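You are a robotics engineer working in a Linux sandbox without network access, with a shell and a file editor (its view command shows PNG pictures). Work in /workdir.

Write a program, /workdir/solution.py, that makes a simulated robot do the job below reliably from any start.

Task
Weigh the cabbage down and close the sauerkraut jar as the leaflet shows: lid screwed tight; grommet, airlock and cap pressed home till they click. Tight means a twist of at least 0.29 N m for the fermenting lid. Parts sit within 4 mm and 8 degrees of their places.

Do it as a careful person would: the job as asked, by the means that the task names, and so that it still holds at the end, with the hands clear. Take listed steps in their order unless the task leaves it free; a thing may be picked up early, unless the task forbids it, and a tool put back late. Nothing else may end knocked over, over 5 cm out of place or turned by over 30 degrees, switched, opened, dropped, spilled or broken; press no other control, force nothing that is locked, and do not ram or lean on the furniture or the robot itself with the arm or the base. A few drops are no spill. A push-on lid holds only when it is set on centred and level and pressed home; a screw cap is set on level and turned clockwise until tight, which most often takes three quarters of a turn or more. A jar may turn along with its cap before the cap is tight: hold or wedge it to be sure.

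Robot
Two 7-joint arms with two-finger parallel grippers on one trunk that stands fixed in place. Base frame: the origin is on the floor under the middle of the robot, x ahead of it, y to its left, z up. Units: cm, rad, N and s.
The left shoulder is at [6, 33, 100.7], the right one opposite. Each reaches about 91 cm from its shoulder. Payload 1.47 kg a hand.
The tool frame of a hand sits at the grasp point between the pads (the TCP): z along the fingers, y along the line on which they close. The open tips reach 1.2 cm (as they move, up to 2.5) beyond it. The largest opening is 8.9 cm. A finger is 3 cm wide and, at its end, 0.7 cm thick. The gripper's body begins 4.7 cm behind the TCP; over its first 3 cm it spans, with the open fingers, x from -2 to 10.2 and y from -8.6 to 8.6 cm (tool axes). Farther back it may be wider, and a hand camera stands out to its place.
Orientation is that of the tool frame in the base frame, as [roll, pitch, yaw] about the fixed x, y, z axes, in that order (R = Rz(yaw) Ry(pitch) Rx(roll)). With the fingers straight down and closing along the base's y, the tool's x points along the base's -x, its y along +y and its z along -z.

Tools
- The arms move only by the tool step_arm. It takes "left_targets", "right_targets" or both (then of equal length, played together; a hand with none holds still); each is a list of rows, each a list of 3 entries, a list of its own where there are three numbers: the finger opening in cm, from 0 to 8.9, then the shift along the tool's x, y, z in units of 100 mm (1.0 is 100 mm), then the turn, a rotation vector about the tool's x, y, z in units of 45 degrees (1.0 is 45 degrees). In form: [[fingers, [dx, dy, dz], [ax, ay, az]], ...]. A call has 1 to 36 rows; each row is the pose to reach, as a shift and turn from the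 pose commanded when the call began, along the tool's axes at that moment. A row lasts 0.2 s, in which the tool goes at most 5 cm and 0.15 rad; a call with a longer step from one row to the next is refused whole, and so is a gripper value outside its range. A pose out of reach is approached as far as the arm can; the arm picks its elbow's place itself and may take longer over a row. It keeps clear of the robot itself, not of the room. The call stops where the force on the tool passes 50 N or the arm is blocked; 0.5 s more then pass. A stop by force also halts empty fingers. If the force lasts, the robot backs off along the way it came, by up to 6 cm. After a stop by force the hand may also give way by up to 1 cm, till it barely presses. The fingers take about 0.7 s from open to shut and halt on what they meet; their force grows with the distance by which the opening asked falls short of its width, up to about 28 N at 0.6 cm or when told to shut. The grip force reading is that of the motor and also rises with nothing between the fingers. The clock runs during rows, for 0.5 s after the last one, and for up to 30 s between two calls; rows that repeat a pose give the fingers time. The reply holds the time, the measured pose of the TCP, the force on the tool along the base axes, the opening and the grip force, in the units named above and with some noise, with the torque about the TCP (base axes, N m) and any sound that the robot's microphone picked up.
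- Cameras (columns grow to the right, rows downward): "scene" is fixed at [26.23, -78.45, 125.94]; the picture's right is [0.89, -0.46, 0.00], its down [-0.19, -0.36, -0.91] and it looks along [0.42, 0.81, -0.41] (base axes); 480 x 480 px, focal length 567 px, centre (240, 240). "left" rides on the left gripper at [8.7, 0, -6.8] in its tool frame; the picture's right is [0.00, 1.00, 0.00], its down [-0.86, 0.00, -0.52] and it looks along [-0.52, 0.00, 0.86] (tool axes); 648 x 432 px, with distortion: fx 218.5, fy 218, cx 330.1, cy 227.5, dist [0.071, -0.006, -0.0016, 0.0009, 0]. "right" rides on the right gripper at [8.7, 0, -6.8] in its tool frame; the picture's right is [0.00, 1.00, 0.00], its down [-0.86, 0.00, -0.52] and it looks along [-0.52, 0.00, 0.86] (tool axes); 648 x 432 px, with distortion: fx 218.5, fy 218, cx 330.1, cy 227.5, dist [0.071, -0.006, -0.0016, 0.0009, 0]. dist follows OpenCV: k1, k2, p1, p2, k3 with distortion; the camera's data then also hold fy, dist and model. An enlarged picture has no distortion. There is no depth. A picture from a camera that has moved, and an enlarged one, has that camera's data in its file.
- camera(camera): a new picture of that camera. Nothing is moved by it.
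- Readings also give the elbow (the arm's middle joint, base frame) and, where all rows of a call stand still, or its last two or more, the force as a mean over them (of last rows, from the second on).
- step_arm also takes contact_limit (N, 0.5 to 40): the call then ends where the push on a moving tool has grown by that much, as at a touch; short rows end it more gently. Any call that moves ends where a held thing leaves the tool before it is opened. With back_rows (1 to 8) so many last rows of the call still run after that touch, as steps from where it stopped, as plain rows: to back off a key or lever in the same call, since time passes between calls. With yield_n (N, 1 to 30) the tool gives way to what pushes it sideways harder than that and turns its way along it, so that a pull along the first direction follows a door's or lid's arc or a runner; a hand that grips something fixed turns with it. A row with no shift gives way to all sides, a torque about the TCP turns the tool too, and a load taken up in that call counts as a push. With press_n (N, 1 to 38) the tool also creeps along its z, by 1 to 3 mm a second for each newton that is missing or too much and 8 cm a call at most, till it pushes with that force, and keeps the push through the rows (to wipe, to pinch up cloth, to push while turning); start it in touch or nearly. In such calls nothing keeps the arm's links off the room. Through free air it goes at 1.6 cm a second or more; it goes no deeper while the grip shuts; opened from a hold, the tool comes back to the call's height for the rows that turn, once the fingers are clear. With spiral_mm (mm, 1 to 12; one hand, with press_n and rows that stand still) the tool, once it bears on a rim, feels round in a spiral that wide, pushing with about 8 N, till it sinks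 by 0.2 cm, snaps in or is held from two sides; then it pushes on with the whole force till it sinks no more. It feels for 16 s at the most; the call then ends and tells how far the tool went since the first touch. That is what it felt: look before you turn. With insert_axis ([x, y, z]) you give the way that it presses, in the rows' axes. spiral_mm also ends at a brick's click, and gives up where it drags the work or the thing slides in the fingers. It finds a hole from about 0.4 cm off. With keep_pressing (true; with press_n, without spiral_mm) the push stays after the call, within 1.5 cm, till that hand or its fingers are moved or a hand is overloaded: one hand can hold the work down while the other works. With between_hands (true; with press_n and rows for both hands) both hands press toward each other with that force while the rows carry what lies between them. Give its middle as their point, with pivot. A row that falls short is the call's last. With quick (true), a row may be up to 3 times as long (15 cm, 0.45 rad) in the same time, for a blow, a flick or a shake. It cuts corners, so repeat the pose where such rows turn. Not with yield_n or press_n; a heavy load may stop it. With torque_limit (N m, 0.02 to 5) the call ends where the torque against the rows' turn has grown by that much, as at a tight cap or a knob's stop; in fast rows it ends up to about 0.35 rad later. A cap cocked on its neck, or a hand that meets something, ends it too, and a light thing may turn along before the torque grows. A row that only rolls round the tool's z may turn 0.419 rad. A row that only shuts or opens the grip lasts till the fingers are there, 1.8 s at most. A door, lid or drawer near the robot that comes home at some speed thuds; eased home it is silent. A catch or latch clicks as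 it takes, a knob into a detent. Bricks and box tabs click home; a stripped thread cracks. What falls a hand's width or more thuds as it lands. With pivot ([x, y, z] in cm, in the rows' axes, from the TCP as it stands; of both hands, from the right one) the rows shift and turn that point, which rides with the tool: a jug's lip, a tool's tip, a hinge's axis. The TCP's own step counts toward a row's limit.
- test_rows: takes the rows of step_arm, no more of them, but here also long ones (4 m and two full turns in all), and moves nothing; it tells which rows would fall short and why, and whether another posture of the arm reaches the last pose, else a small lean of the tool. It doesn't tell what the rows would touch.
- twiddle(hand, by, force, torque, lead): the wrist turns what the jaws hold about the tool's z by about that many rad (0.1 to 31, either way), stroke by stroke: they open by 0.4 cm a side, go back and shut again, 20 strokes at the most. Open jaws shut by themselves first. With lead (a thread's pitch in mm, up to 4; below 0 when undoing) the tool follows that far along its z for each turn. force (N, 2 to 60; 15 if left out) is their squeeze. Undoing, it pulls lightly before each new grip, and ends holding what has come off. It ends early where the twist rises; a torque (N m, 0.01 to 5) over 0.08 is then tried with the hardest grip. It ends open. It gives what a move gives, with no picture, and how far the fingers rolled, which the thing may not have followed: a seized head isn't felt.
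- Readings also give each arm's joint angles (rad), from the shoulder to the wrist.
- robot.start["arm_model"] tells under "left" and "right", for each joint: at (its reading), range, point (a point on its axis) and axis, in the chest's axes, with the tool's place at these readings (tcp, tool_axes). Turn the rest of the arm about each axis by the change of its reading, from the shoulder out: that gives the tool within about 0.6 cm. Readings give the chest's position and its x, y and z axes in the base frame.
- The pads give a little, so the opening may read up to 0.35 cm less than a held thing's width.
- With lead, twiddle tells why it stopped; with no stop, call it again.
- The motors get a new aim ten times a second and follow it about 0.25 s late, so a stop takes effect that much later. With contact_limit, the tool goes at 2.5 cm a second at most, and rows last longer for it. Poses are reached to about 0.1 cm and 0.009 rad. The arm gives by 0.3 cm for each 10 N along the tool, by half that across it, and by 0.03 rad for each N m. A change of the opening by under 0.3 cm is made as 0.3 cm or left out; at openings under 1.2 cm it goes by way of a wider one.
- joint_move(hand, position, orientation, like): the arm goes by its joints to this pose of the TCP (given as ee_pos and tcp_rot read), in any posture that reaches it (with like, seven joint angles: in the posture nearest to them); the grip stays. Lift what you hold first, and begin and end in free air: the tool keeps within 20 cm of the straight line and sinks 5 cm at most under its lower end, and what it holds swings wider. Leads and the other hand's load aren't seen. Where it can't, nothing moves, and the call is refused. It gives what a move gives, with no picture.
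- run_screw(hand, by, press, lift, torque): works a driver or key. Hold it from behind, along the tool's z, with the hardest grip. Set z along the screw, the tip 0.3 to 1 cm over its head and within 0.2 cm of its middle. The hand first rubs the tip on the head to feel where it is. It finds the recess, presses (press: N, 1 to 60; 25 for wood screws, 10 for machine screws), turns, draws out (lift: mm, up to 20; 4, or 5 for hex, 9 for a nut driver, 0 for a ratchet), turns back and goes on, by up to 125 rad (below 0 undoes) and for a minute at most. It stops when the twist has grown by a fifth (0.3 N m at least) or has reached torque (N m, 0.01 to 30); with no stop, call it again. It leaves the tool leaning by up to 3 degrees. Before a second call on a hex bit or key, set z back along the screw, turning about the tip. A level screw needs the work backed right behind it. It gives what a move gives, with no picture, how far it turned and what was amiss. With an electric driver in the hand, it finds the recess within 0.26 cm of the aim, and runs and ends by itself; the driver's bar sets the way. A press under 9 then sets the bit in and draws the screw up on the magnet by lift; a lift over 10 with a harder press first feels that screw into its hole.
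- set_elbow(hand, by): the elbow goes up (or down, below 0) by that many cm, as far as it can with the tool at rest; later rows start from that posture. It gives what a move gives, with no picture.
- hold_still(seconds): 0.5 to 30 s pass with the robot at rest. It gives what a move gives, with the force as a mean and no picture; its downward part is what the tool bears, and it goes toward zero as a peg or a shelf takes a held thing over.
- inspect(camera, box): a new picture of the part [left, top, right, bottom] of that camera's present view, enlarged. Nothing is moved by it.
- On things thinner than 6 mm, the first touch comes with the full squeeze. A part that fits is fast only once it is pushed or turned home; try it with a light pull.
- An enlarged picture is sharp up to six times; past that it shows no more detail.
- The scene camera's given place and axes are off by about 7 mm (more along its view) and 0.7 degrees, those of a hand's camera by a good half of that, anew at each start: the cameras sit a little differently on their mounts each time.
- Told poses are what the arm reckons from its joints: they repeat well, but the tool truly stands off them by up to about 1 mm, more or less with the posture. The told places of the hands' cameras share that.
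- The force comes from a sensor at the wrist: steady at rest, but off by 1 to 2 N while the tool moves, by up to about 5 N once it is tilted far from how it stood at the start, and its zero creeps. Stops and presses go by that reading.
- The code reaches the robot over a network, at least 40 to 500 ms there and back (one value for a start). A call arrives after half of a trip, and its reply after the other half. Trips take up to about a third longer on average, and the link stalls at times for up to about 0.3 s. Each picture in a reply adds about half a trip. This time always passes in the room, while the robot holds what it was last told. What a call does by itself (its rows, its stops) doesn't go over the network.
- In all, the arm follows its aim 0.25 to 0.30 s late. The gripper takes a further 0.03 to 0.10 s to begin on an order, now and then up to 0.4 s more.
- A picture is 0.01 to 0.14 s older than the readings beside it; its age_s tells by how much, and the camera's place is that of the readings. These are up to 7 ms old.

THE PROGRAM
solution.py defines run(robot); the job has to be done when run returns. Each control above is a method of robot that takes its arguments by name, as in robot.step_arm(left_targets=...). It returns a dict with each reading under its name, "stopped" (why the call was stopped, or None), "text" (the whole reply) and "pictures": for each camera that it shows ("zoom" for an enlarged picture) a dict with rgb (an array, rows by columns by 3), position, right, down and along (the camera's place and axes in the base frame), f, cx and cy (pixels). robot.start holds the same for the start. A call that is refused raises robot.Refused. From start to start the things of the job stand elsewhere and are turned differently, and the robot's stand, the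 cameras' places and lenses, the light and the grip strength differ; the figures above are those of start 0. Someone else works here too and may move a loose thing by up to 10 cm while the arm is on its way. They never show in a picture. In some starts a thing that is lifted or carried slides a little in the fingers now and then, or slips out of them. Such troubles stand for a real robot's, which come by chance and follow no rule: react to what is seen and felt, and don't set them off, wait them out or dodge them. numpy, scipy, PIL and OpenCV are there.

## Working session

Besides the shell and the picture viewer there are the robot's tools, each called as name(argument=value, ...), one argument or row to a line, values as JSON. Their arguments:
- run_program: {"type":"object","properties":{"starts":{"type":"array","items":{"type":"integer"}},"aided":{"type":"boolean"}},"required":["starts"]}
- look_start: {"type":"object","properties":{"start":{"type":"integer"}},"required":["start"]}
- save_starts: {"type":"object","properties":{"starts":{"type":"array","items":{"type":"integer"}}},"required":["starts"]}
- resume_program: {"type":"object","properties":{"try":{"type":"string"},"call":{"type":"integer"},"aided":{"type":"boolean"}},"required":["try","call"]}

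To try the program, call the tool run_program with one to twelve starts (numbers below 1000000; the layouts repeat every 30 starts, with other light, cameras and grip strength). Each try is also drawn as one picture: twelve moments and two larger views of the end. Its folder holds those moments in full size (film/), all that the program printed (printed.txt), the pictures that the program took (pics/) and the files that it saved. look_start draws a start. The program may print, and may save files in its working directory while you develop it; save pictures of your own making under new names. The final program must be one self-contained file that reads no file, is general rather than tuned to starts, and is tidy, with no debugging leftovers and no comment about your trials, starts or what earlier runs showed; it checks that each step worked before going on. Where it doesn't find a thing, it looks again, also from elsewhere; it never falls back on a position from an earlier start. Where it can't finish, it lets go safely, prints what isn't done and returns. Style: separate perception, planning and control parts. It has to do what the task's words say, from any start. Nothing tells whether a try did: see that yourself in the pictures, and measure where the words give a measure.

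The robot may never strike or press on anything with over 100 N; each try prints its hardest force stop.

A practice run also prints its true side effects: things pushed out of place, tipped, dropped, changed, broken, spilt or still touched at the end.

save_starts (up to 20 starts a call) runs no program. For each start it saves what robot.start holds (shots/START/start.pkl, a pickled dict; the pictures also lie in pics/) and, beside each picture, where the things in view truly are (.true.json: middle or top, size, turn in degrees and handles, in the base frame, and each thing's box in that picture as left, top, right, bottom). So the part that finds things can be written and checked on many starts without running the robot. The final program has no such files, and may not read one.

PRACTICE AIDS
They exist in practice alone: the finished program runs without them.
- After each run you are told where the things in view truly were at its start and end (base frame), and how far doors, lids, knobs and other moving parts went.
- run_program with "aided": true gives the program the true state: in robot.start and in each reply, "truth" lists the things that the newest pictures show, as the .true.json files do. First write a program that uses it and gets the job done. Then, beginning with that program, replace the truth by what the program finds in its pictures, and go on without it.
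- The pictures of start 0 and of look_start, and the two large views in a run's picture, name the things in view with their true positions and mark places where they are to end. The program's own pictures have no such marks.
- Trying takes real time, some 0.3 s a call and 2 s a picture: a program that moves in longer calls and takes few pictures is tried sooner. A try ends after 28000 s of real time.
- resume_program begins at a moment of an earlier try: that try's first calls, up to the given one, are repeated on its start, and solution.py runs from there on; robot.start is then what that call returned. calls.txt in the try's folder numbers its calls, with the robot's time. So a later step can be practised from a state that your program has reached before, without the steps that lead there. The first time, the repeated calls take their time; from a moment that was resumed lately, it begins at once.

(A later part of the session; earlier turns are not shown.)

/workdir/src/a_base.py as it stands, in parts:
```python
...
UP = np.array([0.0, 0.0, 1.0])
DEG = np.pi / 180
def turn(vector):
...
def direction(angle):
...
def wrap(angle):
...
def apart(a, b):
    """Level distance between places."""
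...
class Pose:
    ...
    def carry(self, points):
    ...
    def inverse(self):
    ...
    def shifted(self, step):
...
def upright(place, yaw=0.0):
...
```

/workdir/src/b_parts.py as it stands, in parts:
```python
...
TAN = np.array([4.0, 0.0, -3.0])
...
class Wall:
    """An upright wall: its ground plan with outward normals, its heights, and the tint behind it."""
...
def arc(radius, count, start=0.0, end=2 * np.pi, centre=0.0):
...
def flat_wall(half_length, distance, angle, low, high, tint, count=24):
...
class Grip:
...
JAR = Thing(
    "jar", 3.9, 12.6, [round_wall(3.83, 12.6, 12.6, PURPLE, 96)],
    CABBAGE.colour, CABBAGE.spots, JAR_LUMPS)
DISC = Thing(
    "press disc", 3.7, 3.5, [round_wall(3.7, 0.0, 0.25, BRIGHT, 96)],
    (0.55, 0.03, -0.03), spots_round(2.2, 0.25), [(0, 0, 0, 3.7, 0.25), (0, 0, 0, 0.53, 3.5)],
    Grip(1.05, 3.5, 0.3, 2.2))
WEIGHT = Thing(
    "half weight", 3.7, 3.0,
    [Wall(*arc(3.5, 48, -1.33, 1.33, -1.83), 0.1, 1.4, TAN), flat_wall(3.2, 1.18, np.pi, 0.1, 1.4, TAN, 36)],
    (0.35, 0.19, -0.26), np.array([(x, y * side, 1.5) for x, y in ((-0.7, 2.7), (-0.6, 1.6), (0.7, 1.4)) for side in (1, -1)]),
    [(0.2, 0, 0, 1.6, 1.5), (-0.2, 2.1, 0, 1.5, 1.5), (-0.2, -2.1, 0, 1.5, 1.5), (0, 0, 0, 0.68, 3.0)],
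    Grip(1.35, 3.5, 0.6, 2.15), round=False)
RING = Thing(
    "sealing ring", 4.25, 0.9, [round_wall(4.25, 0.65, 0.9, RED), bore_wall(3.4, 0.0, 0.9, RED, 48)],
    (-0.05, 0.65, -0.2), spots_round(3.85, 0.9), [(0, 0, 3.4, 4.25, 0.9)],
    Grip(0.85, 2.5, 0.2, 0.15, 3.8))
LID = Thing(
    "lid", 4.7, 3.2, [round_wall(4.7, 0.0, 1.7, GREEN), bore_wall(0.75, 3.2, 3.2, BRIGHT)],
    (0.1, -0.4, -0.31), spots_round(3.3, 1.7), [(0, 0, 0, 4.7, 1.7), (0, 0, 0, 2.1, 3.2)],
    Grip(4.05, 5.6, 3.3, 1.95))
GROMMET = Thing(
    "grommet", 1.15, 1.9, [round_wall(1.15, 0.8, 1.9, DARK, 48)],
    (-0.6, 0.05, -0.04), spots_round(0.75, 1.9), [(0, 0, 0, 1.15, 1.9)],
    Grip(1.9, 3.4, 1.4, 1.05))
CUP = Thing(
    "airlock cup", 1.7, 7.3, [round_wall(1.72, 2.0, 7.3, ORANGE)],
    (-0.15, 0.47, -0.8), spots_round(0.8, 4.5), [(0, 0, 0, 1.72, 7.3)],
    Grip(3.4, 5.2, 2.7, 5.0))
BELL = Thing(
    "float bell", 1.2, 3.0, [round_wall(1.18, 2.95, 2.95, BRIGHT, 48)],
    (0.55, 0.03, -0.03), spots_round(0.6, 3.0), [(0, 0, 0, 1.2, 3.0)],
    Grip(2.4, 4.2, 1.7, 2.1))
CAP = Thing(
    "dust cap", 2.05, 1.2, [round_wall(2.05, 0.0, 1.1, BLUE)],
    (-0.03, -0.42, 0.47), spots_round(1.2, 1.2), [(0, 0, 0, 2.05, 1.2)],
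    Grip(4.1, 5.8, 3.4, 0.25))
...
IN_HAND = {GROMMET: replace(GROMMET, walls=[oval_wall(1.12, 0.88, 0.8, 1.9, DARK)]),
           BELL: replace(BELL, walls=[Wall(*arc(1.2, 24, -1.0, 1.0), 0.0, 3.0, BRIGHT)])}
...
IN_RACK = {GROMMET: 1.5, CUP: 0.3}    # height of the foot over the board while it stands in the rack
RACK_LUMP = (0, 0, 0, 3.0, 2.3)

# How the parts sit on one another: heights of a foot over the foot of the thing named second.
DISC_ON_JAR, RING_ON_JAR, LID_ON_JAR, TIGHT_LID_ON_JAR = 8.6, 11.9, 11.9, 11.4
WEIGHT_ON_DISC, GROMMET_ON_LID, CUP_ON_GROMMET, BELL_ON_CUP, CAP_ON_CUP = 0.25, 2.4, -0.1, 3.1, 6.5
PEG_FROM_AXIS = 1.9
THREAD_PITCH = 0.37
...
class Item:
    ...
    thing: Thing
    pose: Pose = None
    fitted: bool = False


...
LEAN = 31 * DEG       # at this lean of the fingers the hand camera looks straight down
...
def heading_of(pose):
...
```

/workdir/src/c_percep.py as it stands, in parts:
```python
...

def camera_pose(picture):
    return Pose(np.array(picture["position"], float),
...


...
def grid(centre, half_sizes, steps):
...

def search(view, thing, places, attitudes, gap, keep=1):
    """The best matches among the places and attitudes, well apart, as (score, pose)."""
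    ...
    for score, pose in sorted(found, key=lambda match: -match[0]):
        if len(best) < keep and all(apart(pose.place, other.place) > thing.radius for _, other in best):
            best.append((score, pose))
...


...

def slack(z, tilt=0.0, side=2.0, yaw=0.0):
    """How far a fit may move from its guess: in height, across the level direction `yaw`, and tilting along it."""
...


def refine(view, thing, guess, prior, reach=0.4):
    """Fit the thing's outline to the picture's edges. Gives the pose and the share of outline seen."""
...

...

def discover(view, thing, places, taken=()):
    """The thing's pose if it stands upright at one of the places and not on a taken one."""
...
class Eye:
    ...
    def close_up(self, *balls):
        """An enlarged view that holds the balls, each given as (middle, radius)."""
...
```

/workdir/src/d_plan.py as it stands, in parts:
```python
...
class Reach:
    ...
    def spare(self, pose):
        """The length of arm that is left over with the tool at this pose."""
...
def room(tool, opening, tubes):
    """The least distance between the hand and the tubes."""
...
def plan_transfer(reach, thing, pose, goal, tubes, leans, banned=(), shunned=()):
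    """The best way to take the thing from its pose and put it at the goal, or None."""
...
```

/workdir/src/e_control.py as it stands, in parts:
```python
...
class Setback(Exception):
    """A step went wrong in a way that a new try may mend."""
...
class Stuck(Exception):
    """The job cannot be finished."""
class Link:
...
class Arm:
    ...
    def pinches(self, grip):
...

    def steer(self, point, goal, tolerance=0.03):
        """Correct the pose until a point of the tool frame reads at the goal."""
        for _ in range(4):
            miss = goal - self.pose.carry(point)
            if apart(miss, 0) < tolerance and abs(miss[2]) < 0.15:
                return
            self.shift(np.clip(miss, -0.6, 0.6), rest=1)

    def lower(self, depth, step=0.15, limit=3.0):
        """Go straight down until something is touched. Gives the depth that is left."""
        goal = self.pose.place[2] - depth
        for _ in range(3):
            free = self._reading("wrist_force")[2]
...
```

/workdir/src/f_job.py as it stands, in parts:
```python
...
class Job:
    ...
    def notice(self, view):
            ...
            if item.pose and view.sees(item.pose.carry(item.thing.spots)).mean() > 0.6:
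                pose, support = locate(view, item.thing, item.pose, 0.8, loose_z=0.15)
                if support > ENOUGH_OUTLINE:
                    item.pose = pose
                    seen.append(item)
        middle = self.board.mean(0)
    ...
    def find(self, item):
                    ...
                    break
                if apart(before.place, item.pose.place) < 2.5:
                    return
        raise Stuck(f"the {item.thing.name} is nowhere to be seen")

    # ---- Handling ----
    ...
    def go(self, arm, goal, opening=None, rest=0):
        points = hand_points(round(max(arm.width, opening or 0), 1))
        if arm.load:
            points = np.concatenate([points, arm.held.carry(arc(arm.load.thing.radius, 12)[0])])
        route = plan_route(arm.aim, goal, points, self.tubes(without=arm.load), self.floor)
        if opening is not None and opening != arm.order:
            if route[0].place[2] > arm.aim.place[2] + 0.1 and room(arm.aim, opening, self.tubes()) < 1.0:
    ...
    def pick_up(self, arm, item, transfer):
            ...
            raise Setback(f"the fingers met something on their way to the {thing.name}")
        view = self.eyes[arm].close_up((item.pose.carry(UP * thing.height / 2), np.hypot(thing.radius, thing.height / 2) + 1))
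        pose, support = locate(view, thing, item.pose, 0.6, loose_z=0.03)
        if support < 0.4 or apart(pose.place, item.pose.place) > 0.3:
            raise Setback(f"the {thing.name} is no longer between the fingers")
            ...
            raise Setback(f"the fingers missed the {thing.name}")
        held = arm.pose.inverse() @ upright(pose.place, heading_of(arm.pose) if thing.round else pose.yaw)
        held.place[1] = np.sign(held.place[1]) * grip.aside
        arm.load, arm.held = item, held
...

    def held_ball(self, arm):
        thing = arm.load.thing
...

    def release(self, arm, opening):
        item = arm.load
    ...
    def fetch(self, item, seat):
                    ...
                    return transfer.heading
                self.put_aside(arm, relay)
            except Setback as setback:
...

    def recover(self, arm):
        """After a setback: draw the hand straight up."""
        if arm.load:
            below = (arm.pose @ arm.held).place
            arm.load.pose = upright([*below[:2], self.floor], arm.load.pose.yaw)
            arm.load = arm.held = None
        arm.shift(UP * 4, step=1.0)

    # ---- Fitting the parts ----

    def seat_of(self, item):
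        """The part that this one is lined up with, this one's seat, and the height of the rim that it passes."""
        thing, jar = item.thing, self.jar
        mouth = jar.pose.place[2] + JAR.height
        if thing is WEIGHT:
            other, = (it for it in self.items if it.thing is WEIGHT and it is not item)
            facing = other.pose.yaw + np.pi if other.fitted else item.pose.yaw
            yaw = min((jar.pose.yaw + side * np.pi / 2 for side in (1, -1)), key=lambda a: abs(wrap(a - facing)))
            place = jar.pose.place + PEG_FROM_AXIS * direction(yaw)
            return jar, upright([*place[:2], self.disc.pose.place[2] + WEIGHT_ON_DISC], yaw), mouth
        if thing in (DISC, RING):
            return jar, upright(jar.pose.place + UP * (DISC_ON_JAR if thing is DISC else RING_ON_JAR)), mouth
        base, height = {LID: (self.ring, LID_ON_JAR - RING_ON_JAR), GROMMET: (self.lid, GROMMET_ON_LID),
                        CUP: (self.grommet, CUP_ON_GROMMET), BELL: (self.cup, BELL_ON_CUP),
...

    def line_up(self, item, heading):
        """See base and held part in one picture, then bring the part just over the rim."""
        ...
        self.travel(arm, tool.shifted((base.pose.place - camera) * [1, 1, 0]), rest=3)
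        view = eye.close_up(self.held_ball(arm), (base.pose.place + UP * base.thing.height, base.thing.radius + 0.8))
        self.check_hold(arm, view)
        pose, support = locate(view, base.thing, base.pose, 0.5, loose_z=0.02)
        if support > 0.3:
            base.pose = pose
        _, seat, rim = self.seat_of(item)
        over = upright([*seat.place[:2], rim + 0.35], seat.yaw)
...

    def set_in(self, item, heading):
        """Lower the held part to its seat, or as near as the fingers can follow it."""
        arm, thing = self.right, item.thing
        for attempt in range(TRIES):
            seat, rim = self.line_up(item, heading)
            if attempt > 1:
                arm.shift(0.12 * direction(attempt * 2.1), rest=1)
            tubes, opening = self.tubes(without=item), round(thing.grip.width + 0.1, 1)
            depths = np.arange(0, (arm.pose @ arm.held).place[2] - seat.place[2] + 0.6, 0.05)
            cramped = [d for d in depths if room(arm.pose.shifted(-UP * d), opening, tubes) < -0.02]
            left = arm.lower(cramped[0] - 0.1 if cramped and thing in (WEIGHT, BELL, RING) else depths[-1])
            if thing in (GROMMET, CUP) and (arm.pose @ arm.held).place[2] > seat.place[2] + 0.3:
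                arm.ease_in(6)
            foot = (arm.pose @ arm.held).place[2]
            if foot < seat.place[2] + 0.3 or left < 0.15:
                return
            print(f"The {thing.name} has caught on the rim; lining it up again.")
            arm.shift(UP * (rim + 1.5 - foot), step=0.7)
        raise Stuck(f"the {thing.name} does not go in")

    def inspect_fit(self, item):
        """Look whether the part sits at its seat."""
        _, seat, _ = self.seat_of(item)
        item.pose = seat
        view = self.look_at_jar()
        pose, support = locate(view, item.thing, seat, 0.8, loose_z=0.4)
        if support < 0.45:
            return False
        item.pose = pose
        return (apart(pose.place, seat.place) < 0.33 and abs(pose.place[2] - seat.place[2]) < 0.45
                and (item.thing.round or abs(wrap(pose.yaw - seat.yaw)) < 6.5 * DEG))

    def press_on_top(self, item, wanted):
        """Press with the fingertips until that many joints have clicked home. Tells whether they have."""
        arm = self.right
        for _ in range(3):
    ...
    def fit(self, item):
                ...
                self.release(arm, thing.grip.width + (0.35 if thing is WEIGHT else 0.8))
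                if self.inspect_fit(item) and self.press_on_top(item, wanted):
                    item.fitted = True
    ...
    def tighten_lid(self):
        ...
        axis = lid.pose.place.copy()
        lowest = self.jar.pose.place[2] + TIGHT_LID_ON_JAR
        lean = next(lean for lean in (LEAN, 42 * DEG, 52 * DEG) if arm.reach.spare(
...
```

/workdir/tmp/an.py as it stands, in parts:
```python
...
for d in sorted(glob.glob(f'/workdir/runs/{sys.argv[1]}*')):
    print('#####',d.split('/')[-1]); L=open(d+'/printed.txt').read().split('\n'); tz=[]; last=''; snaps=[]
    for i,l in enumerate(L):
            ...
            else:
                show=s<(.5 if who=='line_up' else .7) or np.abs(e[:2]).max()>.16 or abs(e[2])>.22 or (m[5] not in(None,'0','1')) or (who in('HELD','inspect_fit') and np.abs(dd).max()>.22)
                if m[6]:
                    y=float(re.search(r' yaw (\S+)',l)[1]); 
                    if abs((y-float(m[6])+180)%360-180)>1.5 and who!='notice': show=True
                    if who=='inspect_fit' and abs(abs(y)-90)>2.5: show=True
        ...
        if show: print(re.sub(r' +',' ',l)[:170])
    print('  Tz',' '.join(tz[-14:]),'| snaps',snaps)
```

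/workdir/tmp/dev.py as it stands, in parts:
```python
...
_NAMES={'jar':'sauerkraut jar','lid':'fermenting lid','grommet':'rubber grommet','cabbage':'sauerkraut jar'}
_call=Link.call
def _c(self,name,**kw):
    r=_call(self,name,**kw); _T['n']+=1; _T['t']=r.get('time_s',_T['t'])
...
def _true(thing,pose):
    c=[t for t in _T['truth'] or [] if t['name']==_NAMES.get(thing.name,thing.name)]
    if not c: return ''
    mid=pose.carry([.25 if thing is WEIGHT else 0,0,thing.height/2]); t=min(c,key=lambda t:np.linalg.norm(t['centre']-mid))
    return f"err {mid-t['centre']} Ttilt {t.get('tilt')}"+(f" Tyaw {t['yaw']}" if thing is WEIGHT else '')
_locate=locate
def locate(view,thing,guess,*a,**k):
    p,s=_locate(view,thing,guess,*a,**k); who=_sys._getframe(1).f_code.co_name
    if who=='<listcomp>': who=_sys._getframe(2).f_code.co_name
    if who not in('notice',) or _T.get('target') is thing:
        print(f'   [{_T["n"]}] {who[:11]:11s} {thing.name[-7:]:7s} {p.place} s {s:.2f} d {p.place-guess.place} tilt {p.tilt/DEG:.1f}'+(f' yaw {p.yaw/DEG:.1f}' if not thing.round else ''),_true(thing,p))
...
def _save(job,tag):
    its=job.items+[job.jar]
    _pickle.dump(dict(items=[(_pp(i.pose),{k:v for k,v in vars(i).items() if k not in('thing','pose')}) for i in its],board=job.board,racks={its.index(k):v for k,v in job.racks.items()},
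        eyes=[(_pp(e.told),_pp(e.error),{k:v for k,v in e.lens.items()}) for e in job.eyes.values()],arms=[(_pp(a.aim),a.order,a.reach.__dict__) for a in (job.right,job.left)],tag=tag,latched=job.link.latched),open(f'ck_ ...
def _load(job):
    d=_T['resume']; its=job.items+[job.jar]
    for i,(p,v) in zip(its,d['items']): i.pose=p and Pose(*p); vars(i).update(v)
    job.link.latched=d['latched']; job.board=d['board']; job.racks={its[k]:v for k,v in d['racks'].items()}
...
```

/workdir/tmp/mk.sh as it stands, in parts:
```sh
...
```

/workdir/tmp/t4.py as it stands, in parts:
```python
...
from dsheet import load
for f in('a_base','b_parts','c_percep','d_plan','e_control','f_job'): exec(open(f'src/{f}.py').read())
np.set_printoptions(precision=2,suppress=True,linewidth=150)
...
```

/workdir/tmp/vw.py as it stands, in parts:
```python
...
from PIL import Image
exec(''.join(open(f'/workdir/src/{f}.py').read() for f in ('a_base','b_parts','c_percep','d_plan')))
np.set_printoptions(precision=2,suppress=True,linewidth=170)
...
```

```bash
cd /workdir; cat > tmp/ed.py <<'EOF'
def sub(f,a,b):
    s=open(f).read(); assert s.count(a)==1,(f,a,s.count(a)); open(f,'w').write(s.replace(a,b))
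def between(f,a,b,new):
    s=open(f).read(); assert s.count(a)==1,(a,s.count(a)); i=s.index(a); j=s.index(b,i) if b else len(s); open(f,'w').write(s[:i]+new+s[j:])
A,P,C,PL,E,J,D=['/workdir/src/'+n+'.py' for n in ('a_base','b_parts','c_percep','d_plan','e_control','f_job')]+['/workdir/tmp/dev.py']
EOF
python3 - <<'EOF'
exec(open('/workdir/tmp/ed.py').read())
sub(P,"[Wall(*arc(3.5, 48, -1.33, 1.33, -1.83), 0.1, 1.4, TAN), flat_wall(3.2, 1.18, np.pi, 0.1, 1.4, TAN, 36)]","[Wall(*arc(3.5, 48, -1.33, 1.33, -1.8), 0.0, 1.4, TAN), flat_wall(3.2, 1.2, np.pi, 0.0, 1.4, TAN, 36)]")
sub(P,"Grip(0.85, 2.5, 0.2, 0.15, 3.8)","Grip(0.85, 2.5, 0.2, 0.22, 3.8)")
between(P,"# How the parts sit on one another","PEG_FROM_AXIS",'''# What each part is lined up with, and the height of its foot over the jar's once it is set on.
SEATS = {DISC: (JAR, 8.6), WEIGHT: (JAR, 8.85), RING: (JAR, 11.9), LID: (RING, 11.9), GROMMET: (LID, 13.75),
         CUP: (GROMMET, 13.55), BELL: (CUP, 16.65), CAP: (CUP, 19.95)}
LID_TRAVEL = 0.5      # from set on to tight
''')
sub(P,"PEG_FROM_AXIS = 1.9","PEG_FROM_AXIS = 1.88")
sub(P,'''    pose: Pose = None
    fitted''','''    pose: Pose = None
    home: Pose = None     # where it last stood by itself
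    fitted''')

between(C,"def slack(","def refine(",'''def slack(z, tilt=0.0, spin=0.5, side=2.0, heading=0.0):
    """How far a fit may move from its guess: in height, tilting along the heading, in yaw, across the heading."""
    frame = np.kron(np.eye(2), turn(UP * heading))
    return frame @ np.diag((np.array([2.0, side, z, 0.0, tilt, spin]) + 1e-5) ** -2.0) @ frame.T


''')
between(C,"def locate(","def discover(",'''def locate(view, thing, guess, doubt, loose_z=0.15, spin=0.5):
    """The thing's pose within `doubt` cm of the guess, and the share of its outline seen."""
    step = max(0.1, doubt / 10)
    yaws = [0.0] if thing.round or not spin else np.arange(-20, 21, 4) * DEG
    matches = search(view, thing, grid(guess.place, (doubt, doubt, 0), step),
                     [turn(UP * yaw) @ guess.axes for yaw in yaws], 1.5 * step, keep=3, spacing=2.2 * step)
    fits = [refine(view, thing, start, slack(loose_z, spin=spin), 2.5 * step) for _, start in matches]
    return max(fits + [(guess, 0.0)], key=lambda fit: fit[1])


def locate_held(view, thing, guess, heading):
    """The same for a thing between the fingers, which can slide along their faces but not across."""
    shape = IN_HAND.get(thing, thing)
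    kept = refine(view, shape, guess, slack(0.05, 0.0, 0.0, 0.05, heading), 0.2)
    slid = [refine(view, shape, guess.shifted(-UP * drop), slack(0.2, 0.03, 0.1, 0.05, heading), 0.5) for drop in (0, 0.4)]
    return max([kept] + slid, key=lambda fit: fit[1] + 0.15 * (fit is kept))


''')
sub(C,"def search(view, thing, places, attitudes, gap, keep=1):","def search(view, thing, places, attitudes, gap, keep=1, spacing=None):")
sub(C,"all(apart(pose.place, other.place) > thing.radius for _, other in best)","all(apart(pose.place, other.place) > (spacing or thing.radius) for _, other in best)")

between(E,"    def steer(self","    def lower(self",'''    def steer(self, point, goal, tolerance=0.03):
        """Correct the pose until a point of the tool frame reads at the goal.

        Each correction ends moving down, so that the joints' friction is as in the descent to come."""
        for _ in range(4):
            miss = goal - self.pose.carry(point)
            if apart(miss, 0) < tolerance and abs(miss[2]) < 0.15:
                return
            aim = self.aim.shifted(np.clip(miss, -0.6, 0.6))
            self.move(aim.shifted(0.7 * UP), aim.shifted(0.6 * UP), aim, step=0.3, rest=1)

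''')

sub(J,'''                pose, support = locate(view, item.thing, item.pose, 0.8, loose_z=0.15)
                if support > ENOUGH_OUTLINE:
                    item.pose = pose
''','''                pose, support = locate(view, item.thing, item.pose, 0.8, loose_z=0.05)
                if support > ENOUGH_OUTLINE:
                    item.pose = pose.shifted(UP * (item.pose.place - pose.place))
''')
sub(J,'''                if apart(before.place, item.pose.place) < 2.5:
                    return
        raise Stuck(f"the {item.thing.name} is nowhere to be seen")
''','''                if apart(before.place, item.pose.place) < 2.5 and self.measure(item):
                    return
        raise Stuck(f"the {item.thing.name} is nowhere to be seen")

    def measure(self, item):
        """Fix a loose part's pose from an enlarged view. Tells whether it showed there."""
        thing = item.thing
        view = self.eyes[self.right].close_up(ball_round(thing, item.pose))
        pose, support = locate(view, thing, item.pose, 0.6, loose_z=1.0)
        if support < ENOUGH_OUTLINE:
            return False
        level = self.floor + (IN_RACK[thing] if item in self.racks and apart(pose.place, self.racks[item]) < 1.5 else 0)
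        item.pose = pose
        if abs(pose.place[2] - level) < 0.45:
            item.pose = item.home = upright([*pose.place[:2], level], pose.yaw)
        return True
''')
between(J,"        view = self.eyes[arm].close_up((item.pose.carry(UP * thing.height / 2)","        if support < 0.4 or",'''        view = self.eyes[arm].close_up(ball_round(thing, item.pose))
        guess = upright(item.pose.place, heading_of(arm.pose)) if thing.round else item.pose
        pose, support = locate(view, IN_HAND[BELL] if thing is BELL else thing, guess, 0.6, 0.02 if thing is BELL else 0.1, 0)
''')
sub(J,"        held = arm.pose.inverse() @ upright(pose.place, heading_of(arm.pose) if thing.round else pose.yaw)\n","        held = arm.pose.inverse() @ upright([*pose.place[:2], guess.place[2]], guess.yaw)\n")
between(J,"    def held_ball(self","    def release(self",'''    def put_down(self, arm, goal, heading):
        """Stand the held part on the board, or in its rack."""
        item = arm.load
        clear = 1.0 + (RACK_LUMP[4] if item in self.racks else 0.0)
        self.travel(arm, self.tool_to_put(arm, goal, heading).shifted(UP * (clear + 1)), rest=1)
        self.check_hold(arm, self.eyes[arm].close_up(ball_round(item.thing, arm.pose @ arm.held)))
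        arm.move(self.tool_to_put(arm, goal, heading).shifted(UP * clear), step=0.5, rest=1)
        arm.steer(arm.held.place, goal.place + UP * clear, tolerance=0.06)
        arm.lower(clear + 0.6, step=0.25)
        self.release(arm, item.thing.grip.opening)
        item.pose = upright([*item.pose.place[:2], goal.place[2]], item.pose.yaw)

''')
sub(J,"self.put_aside(arm, relay)","self.put_down(arm, relay.goal, relay.heading)")
between(J,"    def recover(self","    # ---- Fitting",'''    def recover(self, arm):
        """After a setback: draw the hand straight up, and put back what it still holds."""
        item = arm.load
        if item and not arm.pinches(item.thing.grip):
            below = (arm.pose @ arm.held).place
            item.pose = item.pose if apart(below, item.pose.place) < 1 else upright([*below[:2], self.floor], item.pose.yaw)
            arm.load = arm.held = None
        arm.shift(UP * 4, step=1.0)
        if arm.load:
            transfer = plan_transfer(arm.reach, item.thing, item.home, item.home, self.tubes(without=item), (LEAN, 42 * DEG))
            self.put_down(arm, item.home, transfer.heading if transfer else heading_of(arm.aim))

''')
between(J,"    def seat_of(self","    def line_up",'''    def seat_of(self, item):
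        """The part that this one is lined up with, this one's seat, and the height of the rim that it passes."""
        thing, jar = item.thing, self.jar.pose
        base = next(other for other in [self.jar] + self.items if other.thing is SEATS[thing][0])
        seat = upright([*base.pose.place[:2], jar.place[2] + SEATS[thing][1]])
        if thing is WEIGHT:
            other, = (it for it in self.items if it.thing is WEIGHT and it is not item)
            facing = other.pose.yaw + np.pi if other.fitted else item.pose.yaw
            yaw = min((jar.yaw + side * np.pi / 2 for side in (1, -1)), key=lambda a: abs(wrap(a - facing)))
            seat = upright(seat.place + PEG_FROM_AXIS * direction(yaw), yaw)
        return base, seat, base.pose.place[2] + base.thing.height

''')
sub(J,'''        view = eye.close_up(self.held_ball(arm), (base.pose.place + UP * base.thing.height, base.thing.radius + 0.8))
        self.check_hold(arm, view)
        pose, support = locate(view, base.thing, base.pose, 0.5, loose_z=0.02)
        if support > 0.3:
            base.pose = pose
''','''        view = eye.close_up(ball_round(item.thing, arm.pose @ arm.held),
                            (base.pose.place + UP * base.thing.height, base.thing.radius + 0.8))
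        self.check_hold(arm, view)
        pose, support = locate(view, base.thing, base.pose, 0.5, loose_z=0.05)
        if support > 0.3:
            base.pose = Pose(np.array([*pose.place[:2], base.pose.place[2]]), base.pose.axes)
''')
between(J,"    def set_in(self","    def press_on_top",'''    def set_in(self, item, heading):
        """Lower the held part to its seat, or as near as the fingers can follow it."""
        arm, thing = self.right, item.thing
        for attempt in range(6):
            seat, rim = self.line_up(item, heading)
            if attempt > 1:
                arm.steer(arm.held.place, (arm.pose @ arm.held).place + 0.08 * direction(attempt * np.pi / 2))
            tubes, opening = self.tubes(without=item), round(thing.grip.width + 0.1, 1)
            depths = np.arange(0, (arm.pose @ arm.held).place[2] - seat.place[2] + 0.6, 0.05)
            cramped = [d for d in depths if room(arm.pose.shifted(-UP * d), opening, tubes) < -0.02]
            left = arm.lower(cramped[0] - 0.1 if cramped and thing in (WEIGHT, BELL) else depths[-1])
            if thing in (GROMMET, CUP) and (arm.pose @ arm.held).place[2] > seat.place[2] + 0.3:
                arm.ease_in(6)
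            foot = (arm.pose @ arm.held).place[2]
            if left < 0.15 or foot < (rim - 0.05 if thing is RING else seat.place[2] + min(0.7, (rim - seat.place[2]) / 2)):
                return
            print(f"The {thing.name} has caught on the rim; lining it up again.")
            arm.shift(UP * (rim + 1.5 - foot), step=0.7)
        raise Setback(f"the {thing.name} does not go in")

    def inspect_fit(self, item, leeway):
        """Look whether the part sits at its seat; the leeway runs from 0 (exacting) to 1 (just good enough)."""
        _, seat, _ = self.seat_of(item)
        item.pose = seat
        pose, support = locate(self.look_at_jar(), item.thing, seat, 0.8, loose_z=0.4)
        if support < 0.45:
            return False
        high = pose.place[2] - seat.place[2] - (0.0 if item.thing is RING else 0.15)
        askew = 0.0 if item.thing.round else abs(wrap(pose.yaw - seat.yaw))
        good = apart(pose.place, seat.place) < 0.24 + 0.1 * leeway and -0.8 < high < 0.22 + 0.2 * leeway
        good = good and askew < (3.5 + 3 * leeway) * DEG
        item.pose = upright([*pose.place[:2], seat.place[2]], pose.yaw) if abs(high) < 0.3 or good else pose
        return good

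''')
sub(J,'''        arm, thing = self.right, item.thing
        for _ in range(TRIES):
            try:''','''        arm, thing = self.right, item.thing
        for attempt in range(TRIES):
            try:''')
sub(J,"if self.inspect_fit(item) and","if self.inspect_fit(item, min(1, attempt / 3)) and")
sub(J,"lowest = self.jar.pose.place[2] + TIGHT_LID_ON_JAR","lowest = axis[2] - LID_TRAVEL")
sub(J,'''        if support > ENOUGH_OUTLINE:
            lid.pose = pose
        if twist < TIGHT_TWIST or lid.pose.place[2] > lowest + 0.3:''','''        if support > ENOUGH_OUTLINE:
            lid.pose = upright([*pose.place[:2], lowest])
        if twist < TIGHT_TWIST or (support > ENOUGH_OUTLINE and pose.place[2] > lowest + 0.35):''')
sub(C,"def camera_pose(",'''def ball_round(thing, pose):
    """Middle and radius of a ball that holds the thing with room to spare."""
    return pose.carry(UP * thing.height / 2), np.hypot(thing.radius, thing.height / 2) + 0.9


def camera_pose(''')
sub(J,'''        if arm.load:
            arm.lower(30, step=0.4)
            self.release(arm, arm.load.thing.grip.opening)
''','''        if arm.load:
            self.recover(arm)
''')
sub(D,"items=[(_pp(i.pose),{k:v for k,v in vars(i).items() if k not in('thing','pose')}) for i in its]","items=[(_pp(i.pose),_pp(i.home),{k:v for k,v in vars(i).items() if k not in('thing','pose','home')}) for i in its]")
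sub(D,"for i,(p,v) in zip(its,d['items']): i.pose=p and Pose(*p);","for i,(p,h,v) in zip(its,d['items']): i.pose=p and Pose(*p); i.home=h and Pose(*h);")
sub(D,"if who not in('notice',) or _T.get('target') is thing:","if who not in('notice',):")
sub(D,"thing.name,thing.name)]\n    if not c","thing.name,thing.name)]\n    if not c")
sub(D,"if thing is WEIGHT else '')\n_locate","if thing is WEIGHT else '')\n_locate")
EOF
tmp/mk.sh dev; cat > tmp/t5.py <<'EOF'
exec(open('/workdir/tmp/vw.py').read())
for run in ['029_start0','029_start11','029_start5','029_start13']:
  for n,v in views(run).items():
    if not v['held']: continue
    th=TH[v['held'][0]]; w=view(v); T=truth(v,th); tool=Pose(*v['tool']); g=tool@Pose(*v['held'][1:])
    if th in(GROMMET,BELL,CAP,CUP):
      for dz in (0,.4):
        p,s=locate_held(w,th,g.shifted(UP*dz),heading_of(tool)); print(f'{run[9:]} {n} {th.name[-7:]:7s}' if not dz else '   |',p.place-T.place,'%.2f'%s,end='')
      print()
EOF
python3 tmp/t5.py
```

```text
1565 solution.py
0 228 grommet [-0.06 -0.06 -0.09] 1.00   | [-0.05 -0.05 -0.06] 1.00
0 267 ock cup [ 0.   -0.09  0.01] 1.00   | [-0.01 -0.1   0.19] 1.00
0 302 at bell [-0.   -0.02  0.07] 1.00   | [0.05 0.01 0.47] 1.00
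0 323 ust cap [-0.03 -0.09  0.  ] 0.86   | [-0.03 -0.09  0.01] 0.74
11 191 grommet [ 0.03 -0.02 -0.04] 1.00   | [0.14 0.02 0.34] 0.91
11 216 ock cup [ 0.03  0.07 -0.02] 1.00   | [0.13 0.12 0.3 ] 1.00
11 251 at bell [-0.01 -0.03  0.14] 1.00   | [ 0.06 -0.    0.54] 1.00
11 271 ust cap [ 0.01  0.01 -0.03] 0.95   | [ 0.    0.01 -0.04] 0.95
11 282 ust cap [-0.01  0.01  0.02] 0.93   | [0.   0.02 0.05] 0.91
5 244 grommet [ 0.02  0.07 -0.2 ] 1.00   | [ 0.04  0.07 -0.16] 1.00
5 271 ock cup [-0.01  0.03 -0.2 ] 1.00   | [-0.03  0.02 -0.01] 1.00
5 297 at bell [ 0.04  0.12 -0.14] 1.00   | [0.11 0.14 0.26] 1.00
5 317 ust cap [ 0.03  0.1  -0.09] 0.83   | [ 0.01  0.1  -0.16] 0.91
13 196 grommet [ 0.    0.07 -0.15] 0.73   | [0.13 0.08 0.15] 1.00
13 223 ock cup [ 0.04 -0.02 -0.02] 1.00   | [ 0.04 -0.04  0.16] 1.00
13 248 at bell [ 0.11  0.08 -0.06] 1.00   | [0.19 0.1  0.34] 1.00
```

```bash
cd /workdir; python3 - <<'EOF'
exec(open('/workdir/tmp/ed.py').read())
sub(D,"_call=Link.call\n",'''_LOG=open('log.txt','w'); _print=print
def print(*a):
    _print(*a,file=_LOG,flush=True)
    if not str(a[0]).startswith((' ','==','cpu')): _print(*a)
_call=Link.call
''')
sub('/workdir/tmp/an.py',"/printed.txt","/log.txt")
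sub('/workdir/tmp/an.py',"(who in('HELD','inspect_fit') and np.abs(dd).max()>.22)","(who in('HELD','inspect_fit') and np.abs(dd).max()>.25)")
sub('/workdir/tmp/an.py',">1.5 and who!='notice'",">2.5")
sub('/workdir/tmp/an.py',"tz[-14:]","tz[-5:]")
sub('/workdir/tmp/an.py',"np.abs(e[:2]).max()>.16 or abs(e[2])>.22","np.abs(e[:2]).max()>.2 or abs(e[2])>(.4 if who=='measure' else .28)")
sub('/workdir/tmp/an.py',"s<(.5 if who=='line_up' else .7)","s<(.4 if who=='line_up' else .62)")
EOF
tmp/mk.sh dev
```

```text
1569 solution.py
```

run_program(
  starts=[13,1,3,4,6,7,8,9],
  aided=true,
)

```text
start 13: the program ran to its end; ended at 614 s after 291 calls; force stops 0; side effects: none; picture: runs/030_start13/film.png
truly, at the start (base frame, cm): press disc middle [62.5, 3.5, 76.7], turned -90.0 degrees; half weight middle [62.5, 12.4, 76.5], turned -90.0 degrees; half weight middle [73.0, 12.4, 76.5], turned -90.0 degrees; sealing ring middle [62.5, -7.6, 75.4], turned -90.0 degrees; float bell middle [60.0, -29.0, 76.5], turned -90.0 degrees; fermenting lid middle [62.5, -19.8, 76.6], turned -90.0 degrees; rubber grommet middle [74.0, -25.0, 77.4], turned -90.0 degrees; airlock cup middle [74.0, -30.8, 78.9], turned -90.0 degrees; dust cap middle [66.5, -31.2, 75.6], turned -90.0 degrees
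truly, at the end (base frame, cm): press disc middle [81.6, -8.9, 85.3], turned -102.0 degrees; half weight middle [81.8, -6.9, 85.4], turned 83.0 degrees; half weight middle [81.5, -10.9, 85.4], turned -97.0 degrees; sealing ring middle [81.5, -9.0, 87.3], turned -104.0 degrees; float bell middle [81.6, -9.0, 93.1], turned -70.0 degrees; fermenting lid middle [81.5, -9.0, 88.0], turned -179.0 degrees; rubber grommet middle [81.5, -9.0, 89.6], turned -53.0 degrees; airlock cup middle [81.5, -9.0, 92.2], turned -71.0 degrees; dust cap middle [81.5, -9.0, 95.5], turned -70.0 degrees; slate slab middle [73.5, -9.0, 75.7], turned -90.0 degrees; sauerkraut jar middle [81.5, -9.0, 81.3], turned -94.0 degrees
The jar is closed.

start 1: the program ran to its end; ended at 749 s after 336 calls; force stops 0; side effects: none; picture: runs/030_start1/film.png
truly, at the start (base frame, cm): press disc middle [62.5, 3.5, 76.7], turned -90.0 degrees; half weight middle [62.5, 12.4, 76.5], turned -90.0 degrees; half weight middle [73.0, 12.4, 76.5], turned -90.0 degrees; sealing ring middle [62.5, -7.6, 75.4], turned -90.0 degrees; float bell middle [60.0, -29.0, 76.5], turned -90.0 degrees; fermenting lid middle [62.5, -19.8, 76.6], turned -90.0 degrees; rubber grommet middle [74.0, -25.0, 77.4], turned -90.0 degrees; airlock cup middle [74.0, -30.8, 78.9], turned -90.0 degrees; dust cap middle [66.5, -31.2, 75.6], turned -90.0 degrees
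truly, at the end (base frame, cm): press disc middle [81.5, -9.2, 85.3], turned -103.0 degrees; half weight middle [81.7, -7.1, 85.4], turned 87.0 degrees; half weight middle [81.5, -11.4, 85.4], turned -91.0 degrees; sealing ring middle [81.5, -9.0, 87.3], turned -108.0 degrees; float bell middle [81.6, -9.1, 93.1], turned -70.0 degrees; fermenting lid middle [81.5, -9.0, 88.0], turned -180.0 degrees; rubber grommet middle [81.5, -9.0, 89.6], turned -48.0 degrees; airlock cup middle [81.5, -9.0, 92.2], turned -70.0 degrees; dust cap middle [81.5, -9.0, 95.5], turned -70.0 degrees; slate slab middle [73.5, -9.0, 75.7], turned -90.0 degrees; sauerkraut jar middle [81.5, -9.0, 81.3], turned -94.0 degrees
The half weight does not sit right yet.
The dust cap has caught on the rim; lining it up again.
The jar is closed.

start 3: the program crashed; ended at 45 s after 16 calls; force stops 0; side effects: none; picture: runs/030_start3/film.png
truly, at the start (base frame, cm): press disc middle [62.5, 3.5, 76.7], turned -90.0 degrees; half weight middle [62.5, 12.4, 76.5], turned -90.0 degrees; half weight middle [73.0, 12.4, 76.5], turned -90.0 degrees; sealing ring middle [62.5, -7.6, 75.4], turned -90.0 degrees; float bell middle [60.0, -29.0, 76.5], turned -90.0 degrees; fermenting lid middle [62.5, -19.8, 76.6], turned -90.0 degrees; rubber grommet middle [74.0, -25.0, 77.4], turned -90.0 degrees; airlock cup middle [74.0, -30.8, 78.9], turned -90.0 degrees; dust cap middle [66.5, -31.2, 75.6], turned -90.0 degrees; sauerkraut jar middle [81.5, -9.0, 81.3], turned -90.0 degrees; slate slab middle [73.5, -9.0, 75.7], turned -90.0 degrees; orange t-shirt middle [76.1, 34.3, 77.2], its own corners (two of the hem, then the upper outer ends) [[76.6, 26.4, 74.1], [75.7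, 33.6, 74.1], [85.9, 39.2, 74.1], [68.4, 28.8, 74.1]], the middle of its top edge [78.3, 42.6, 74.5], 21% lying open
truly, at the end (base frame, cm): press disc middle [62.5, 3.5, 76.7], turned -90.0 degrees; half weight middle [62.5, 12.4, 76.5], turned -90.0 degrees; half weight middle [73.0, 12.4, 76.5], turned -90.0 degrees; sealing ring middle [62.5, -7.6, 75.4], turned -90.0 degrees; float bell middle [60.0, -29.0, 76.5], turned -90.0 degrees; fermenting lid middle [62.5, -19.8, 76.6], turned -90.0 degrees; rubber grommet middle [74.0, -25.0, 77.4], turned -90.0 degrees; airlock cup middle [74.0, -30.8, 78.9], turned -90.0 degrees; dust cap middle [66.5, -31.2, 75.6], turned -90.0 degrees; slate slab middle [73.5, -9.0, 75.7], turned -90.0 degrees; sauerkraut jar middle [81.5, -9.0, 81.3], turned -90.0 degrees
Traceback (most recent call last):
  File "solution.py", line 1567, in run
    try: _run(robot)
         ~~~~^^^^^^^
  File "solution.py", line 1463, in run
    job.do()
    ~~~~~~^^
  File "solution.py", line 1441, in do
    self.get_bearings()
    ~~~~~~~~~~~~~~~~~^^
  File "solution.py", line 1553, in <lambda>
    Job.get_bearings=lambda s:_load(s) if 'resume' in _T else _gb(s)
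                                                              ~~~^^^
  File "solution.py", line 1024, in get_bearings
    self.calibrate(arm, self.lid)
    ~~~~~~~~~~~~~~^^^^^^^^^^^^^^^
  File "solution.py", line 1515, in g
    r=f(self,*a,**k)
  File "solution.py", line 1078, in calibrate
    height = self.feel_board(arm)
  File "solution.py", line 1061, in feel_board
    tool = max(tools, key=lambda pose: merit(arm.reach, pose, probe.opening, tubes, 1.0))
ValueError: max() iterable argument is empty

start 4: the program ran to its end; ended at 670 s after 333 calls; force stops 0; side effects: none; picture: runs/030_start4/film.png
truly, at the start (base frame, cm): press disc middle [62.5, 3.5, 76.7], turned -90.0 degrees; half weight middle [62.5, 12.4, 76.5], turned -90.0 degrees; half weight middle [73.0, 12.4, 76.5], turned -90.0 degrees; sealing ring middle [62.5, -7.6, 75.4], turned -90.0 degrees; float bell middle [60.0, -29.0, 76.5], turned -90.0 degrees; fermenting lid middle [62.5, -19.8, 76.6], turned -90.0 degrees; rubber grommet middle [74.0, -25.0, 77.4], turned -90.0 degrees; airlock cup middle [74.0, -30.8, 78.9], turned -90.0 degrees; dust cap middle [66.5, -31.2, 75.6], turned -90.0 degrees
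truly, at the end (base frame, cm): press disc middle [81.5, -8.9, 85.3], turned -104.0 degrees; half weight middle [81.7, -6.9, 85.4], turned 87.0 degrees; half weight middle [81.4, -11.2, 85.4], turned -94.0 degrees; sealing ring middle [81.5, -8.9, 87.3], turned -109.0 degrees; float bell middle [81.5, -9.1, 93.1], turned -70.0 degrees; fermenting lid middle [81.5, -9.0, 88.0], turned -179.0 degrees; rubber grommet middle [81.5, -9.0, 89.6], turned -58.0 degrees; airlock cup middle [81.5, -9.0, 92.2], turned -66.0 degrees; dust cap middle [81.5, -9.0, 95.5], turned -70.0 degrees; slate slab middle [73.5, -9.0, 75.7], turned -90.0 degrees; sauerkraut jar middle [81.5, -9.0, 81.3], turned -94.0 degrees
The half weight does not sit right yet.
Trying again: the sealing ring slipped out of the fingers.
The jar is closed.

start 6: the program ran to its end; ended at 533 s after 293 calls; force stops 0; side effects: none; picture: runs/030_start6/film.png
truly, at the start (base frame, cm): press disc middle [62.5, 3.5, 76.7], turned -90.0 degrees; half weight middle [62.5, 12.4, 76.5], turned -90.0 degrees; half weight middle [73.0, 12.4, 76.5], turned -90.0 degrees; sealing ring middle [62.5, -7.6, 75.4], turned -90.0 degrees; float bell middle [60.0, -29.0, 76.5], turned -90.0 degrees; fermenting lid middle [62.5, -19.8, 76.6], turned -90.0 degrees; rubber grommet middle [74.0, -25.0, 77.4], turned -90.0 degrees; airlock cup middle [74.0, -30.8, 78.9], turned -90.0 degrees; dust cap middle [66.5, -31.2, 75.6], turned -90.0 degrees
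truly, at the end (base frame, cm): press disc middle [81.5, -9.1, 85.3], turned -104.0 degrees; half weight middle [81.8, -6.9, 85.4], turned 85.0 degrees; half weight middle [81.4, -11.1, 85.4], turned -95.0 degrees; sealing ring middle [81.4, -9.0, 87.3], turned -104.0 degrees; float bell middle [81.5, -9.1, 93.1], turned -74.0 degrees; fermenting lid middle [81.5, -9.0, 88.0], turned -179.0 degrees; rubber grommet middle [81.5, -9.0, 89.6], turned -50.0 degrees; airlock cup middle [81.5, -9.0, 92.2], turned -70.0 degrees; dust cap middle [81.5, -9.0, 95.5], turned -70.0 degrees; slate slab middle [73.5, -9.0, 75.7], turned -90.0 degrees; sauerkraut jar middle [81.5, -9.0, 81.3], turned -94.0 degrees
The jar is closed.

start 7: the program ran to its end; ended at 541 s after 291 calls; force stops 0; side effects: none; picture: runs/030_start7/film.png
truly, at the start (base frame, cm): press disc middle [62.5, 3.5, 76.7], turned -90.0 degrees; half weight middle [62.5, 12.4, 76.5], turned -90.0 degrees; half weight middle [73.0, 12.4, 76.5], turned -90.0 degrees; sealing ring middle [62.5, -7.6, 75.4], turned -90.0 degrees; float bell middle [60.0, -29.0, 76.5], turned -90.0 degrees; fermenting lid middle [62.5, -19.8, 76.6], turned -90.0 degrees; rubber grommet middle [74.0, -25.0, 77.4], turned -90.0 degrees; airlock cup middle [74.0, -30.8, 78.9], turned -90.0 degrees; dust cap middle [66.5, -31.2, 75.6], turned -90.0 degrees
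truly, at the end (base frame, cm): press disc middle [81.6, -9.0, 85.3], turned -104.0 degrees; half weight middle [81.8, -6.9, 85.4], turned 86.0 degrees; half weight middle [81.3, -11.1, 85.4], turned -95.0 degrees; sealing ring middle [81.5, -9.0, 87.3], turned -105.0 degrees; float bell middle [81.4, -9.1, 93.1], turned -69.0 degrees; fermenting lid middle [81.5, -9.0, 88.0], turned -179.0 degrees; rubber grommet middle [81.5, -9.0, 89.6], turned -47.0 degrees; airlock cup middle [81.5, -9.0, 92.2], turned -70.0 degrees; dust cap middle [81.5, -9.0, 95.5], turned -69.0 degrees; slate slab middle [73.5, -9.0, 75.7], turned -90.0 degrees; sauerkraut jar middle [81.5, -9.0, 81.3], turned -94.0 degrees
The jar is closed.

start 8: the program ran to its end; ended at 546 s after 282 calls; force stops 0; side effects: none; picture: runs/030_start8/film.png
truly, at the start (base frame, cm): press disc middle [62.5, 3.5, 76.7], turned -90.0 degrees; half weight middle [62.5, 12.4, 76.5], turned -90.0 degrees; half weight middle [73.0, 12.4, 76.5], turned -90.0 degrees; sealing ring middle [62.5, -7.6, 75.4], turned -90.0 degrees; float bell middle [60.0, -29.0, 76.5], turned -90.0 degrees; fermenting lid middle [62.5, -19.8, 76.6], turned -90.0 degrees; rubber grommet middle [74.0, -25.0, 77.4], turned -90.0 degrees; airlock cup middle [74.0, -30.8, 78.9], turned -90.0 degrees; dust cap middle [66.5, -31.2, 75.6], turned -90.0 degrees
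truly, at the end (base frame, cm): press disc middle [81.5, -9.0, 85.3], turned -104.0 degrees; half weight middle [81.5, -6.8, 85.4], turned 88.0 degrees; half weight middle [81.4, -11.0, 85.4], turned -93.0 degrees; sealing ring middle [81.5, -9.0, 87.3], turned -105.0 degrees; float bell middle [81.5, -9.1, 93.1], turned -70.0 degrees; fermenting lid middle [81.5, -9.0, 88.0], turned -157.0 degrees; rubber grommet middle [81.5, -9.0, 89.6], turned -48.0 degrees; airlock cup middle [81.5, -9.0, 92.2], turned -70.0 degrees; dust cap middle [81.5, -9.0, 95.5], turned -70.0 degrees; slate slab middle [73.5, -9.0, 75.7], turned -90.0 degrees; sauerkraut jar middle [81.5, -9.0, 81.3], turned -94.0 degrees
The jar is closed.

start 9: the program ran to its end; ended at 708 s after 315 calls; force stops 0; side effects: none; picture: runs/030_start9/film.png
truly, at the start (base frame, cm): press disc middle [62.5, 3.5, 76.7], turned -90.0 degrees; half weight middle [62.5, 12.4, 76.5], turned -90.0 degrees; half weight middle [73.0, 12.4, 76.5], turned -90.0 degrees; sealing ring middle [62.5, -7.6, 75.4], turned -90.0 degrees; float bell middle [60.0, -29.0, 76.5], turned -90.0 degrees; fermenting lid middle [62.5, -19.8, 76.6], turned -90.0 degrees; rubber grommet middle [74.0, -25.0, 77.4], turned -90.0 degrees; airlock cup middle [74.0, -30.8, 78.9], turned -90.0 degrees; dust cap middle [66.5, -31.2, 75.6], turned -90.0 degrees
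truly, at the end (base frame, cm): press disc middle [81.5, -8.9, 85.3], turned -104.0 degrees; half weight middle [81.7, -6.8, 85.4], turned 88.0 degrees; half weight middle [81.3, -11.0, 85.4], turned -97.0 degrees; sealing ring middle [81.5, -9.0, 87.3], turned -57.0 degrees; float bell middle [81.5, -9.0, 93.1], turned -70.0 degrees; fermenting lid middle [81.5, -9.0, 88.0], turned -179.0 degrees; rubber grommet middle [81.5, -9.0, 89.6], turned -47.0 degrees; airlock cup middle [81.5, -9.0, 92.2], turned -70.0 degrees; dust cap middle [81.5, -9.0, 95.5], turned -70.0 degrees; slate slab middle [73.5, -9.0, 75.7], turned -90.0 degrees; sauerkraut jar middle [81.5, -9.0, 81.3], turned -94.0 degrees
Trying again: the sealing ring slipped out of the fingers.
The jar is closed.
```

```bash
cd /workdir; python3 tmp/an.py 030 | head -120
```

```text
##### 030_start1
 [68] inspect_fit weight [ 81.28 -10.58 84.01] s 0.98 d [-0.27 0.31 0.02] tilt 0.0 yaw -89.2 err [-0.02 0.07 0.11] Ttilt 0 Tyaw -89.0
The half weight does not sit right yet.
 [86] inspect_fit weight [ 81.64 -10.96 83.93] s 0.96 d [ 0.12 -0.04 -0.05] tilt 0.0 yaw -87.1 err [-0.05 -0.01 0.03] Ttilt 0 Tyaw -87.0
 [296] inspect_fit at bell [81.54 -9.04 91.91] s 1.00 d [ 0.06 -0.02 0.12] tilt 0.0 err [-0.06 0.06 0.31] Ttilt 0
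The dust cap has caught on the rim; lining it up again.
The jar is closed.
  Tz 0.24 0.36 0.35 0.47 0.6 | snaps ['18.19N lag 3.32', '17.5N lag 2.29', '18.33N lag 3.36']
##### 030_start13
 [71] inspect_fit weight [ 81.58 -10.64 83.91] s 0.99 d [ 0.08 0.16 -0.04] tilt 0.0 yaw -93.2 err [-0.03 0.01 0.01] Ttilt 0 Tyaw -93.0
 [106] inspect_fit weight [81.67 -6.98 83.99] s 0.98 d [0.12 0.09 0.04] tilt 0.0 yaw 86.5 err [0.08 0.07 0.09] Ttilt 0 Tyaw 86.0
The jar is closed.
  Tz 0.44 0.43 0.44 0.3 0.36 | snaps ['19.5N lag 2.29', '10.98N lag 2.13', "20.62N lag 2.52 !      [283] ['heard: snap, pop'] z 97.86", '7.58N lag 1.72']
##### 030_start3
  Tz  | snaps []
##### 030_start4
 [69] inspect_fit weight [ 81.38 -10.56 83.93] s 0.96 d [-0.12 0.28 0.02] tilt 0.0 yaw -91.7 err [-0.03 0.09 0.03] Ttilt 0 Tyaw -92.0
The half weight does not sit right yet.
 [117] HELD weight [ 78.16 -11.02 89.09] s 0.90 d [-0.05 -0.04 -0.38] tilt 0.3 yaw 90.7 err [-0.15 0.03 -0.21] Ttilt 1 Tyaw 91.0
 [134] ['stopped in row 4 (right hand): the held thing left the tool'] z 87.97
Trying again: the sealing ring slipped out of the fingers.
The jar is closed.
  Tz 0.13 0.17 0.28 0.26 0.42 | snaps ['18.21N lag 2.16', '12.6N lag 2.40', '18.43N lag 3.18']
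##### 030_start6
 [66] inspect_fit weight [ 81.55 -10.9 83.59] s 0.90 d [ 0.04 -0.03 -0.06] tilt 0.0 yaw -91.0 err [ 0.05 -0.05 -0.31] Ttilt 0 Tyaw -91.0
The jar is closed.
  Tz 0.33 0.17 0.23 0.38 0.53 | snaps ['19.39N lag 3.10', '19.6N lag 3.80', "20.56N lag 2.48 !      [285] ['heard: snap, pop'] z 97.89", '20.89N lag 3.46']
##### 030_start7
The jar is closed.
  Tz 0.38 0.33 0.42 0.35 0.48 | snaps ['21.8N lag 3.33', '8.83N lag 2.07', '8.34N lag 1.88']
##### 030_start8
The jar is closed.
  Tz -0.02 0.02 0.05 -0.13 0.5 | snaps ['17.02N lag 3.14', '20.97N lag 2.59', '20.73N lag 3.36']
##### 030_start9
 [57] HELD weight [ 78.49 -11.47 89.22] s 1.00 d [-0.01 0.01 -0.15] tilt 0.2 yaw -91.7 err [-0.11 -0.03 -0.29] Ttilt 0 Tyaw -91.0
 [68] inspect_fit weight [ 81.36 -10.7 83.76] s 1.00 d [-0.06 0.11 -0.03] tilt 0.0 yaw -93.9 err [-0.06 0.05 -0.14] Ttilt 0 Tyaw -94.0
 [110] ['stopped in row 4 (right hand): the held thing left the tool'] z 81.09
Trying again: the sealing ring slipped out of the fingers.
The jar is closed.
  Tz 0.25 0.31 0.38 0.38 0.47 | snaps ['18.53N lag 3.37', '19.88N lag 3.41', "20.2N lag 2.55 !      [307] ['heard: snap, pop'] z 97.96", '6.22N lag 1.64']
```

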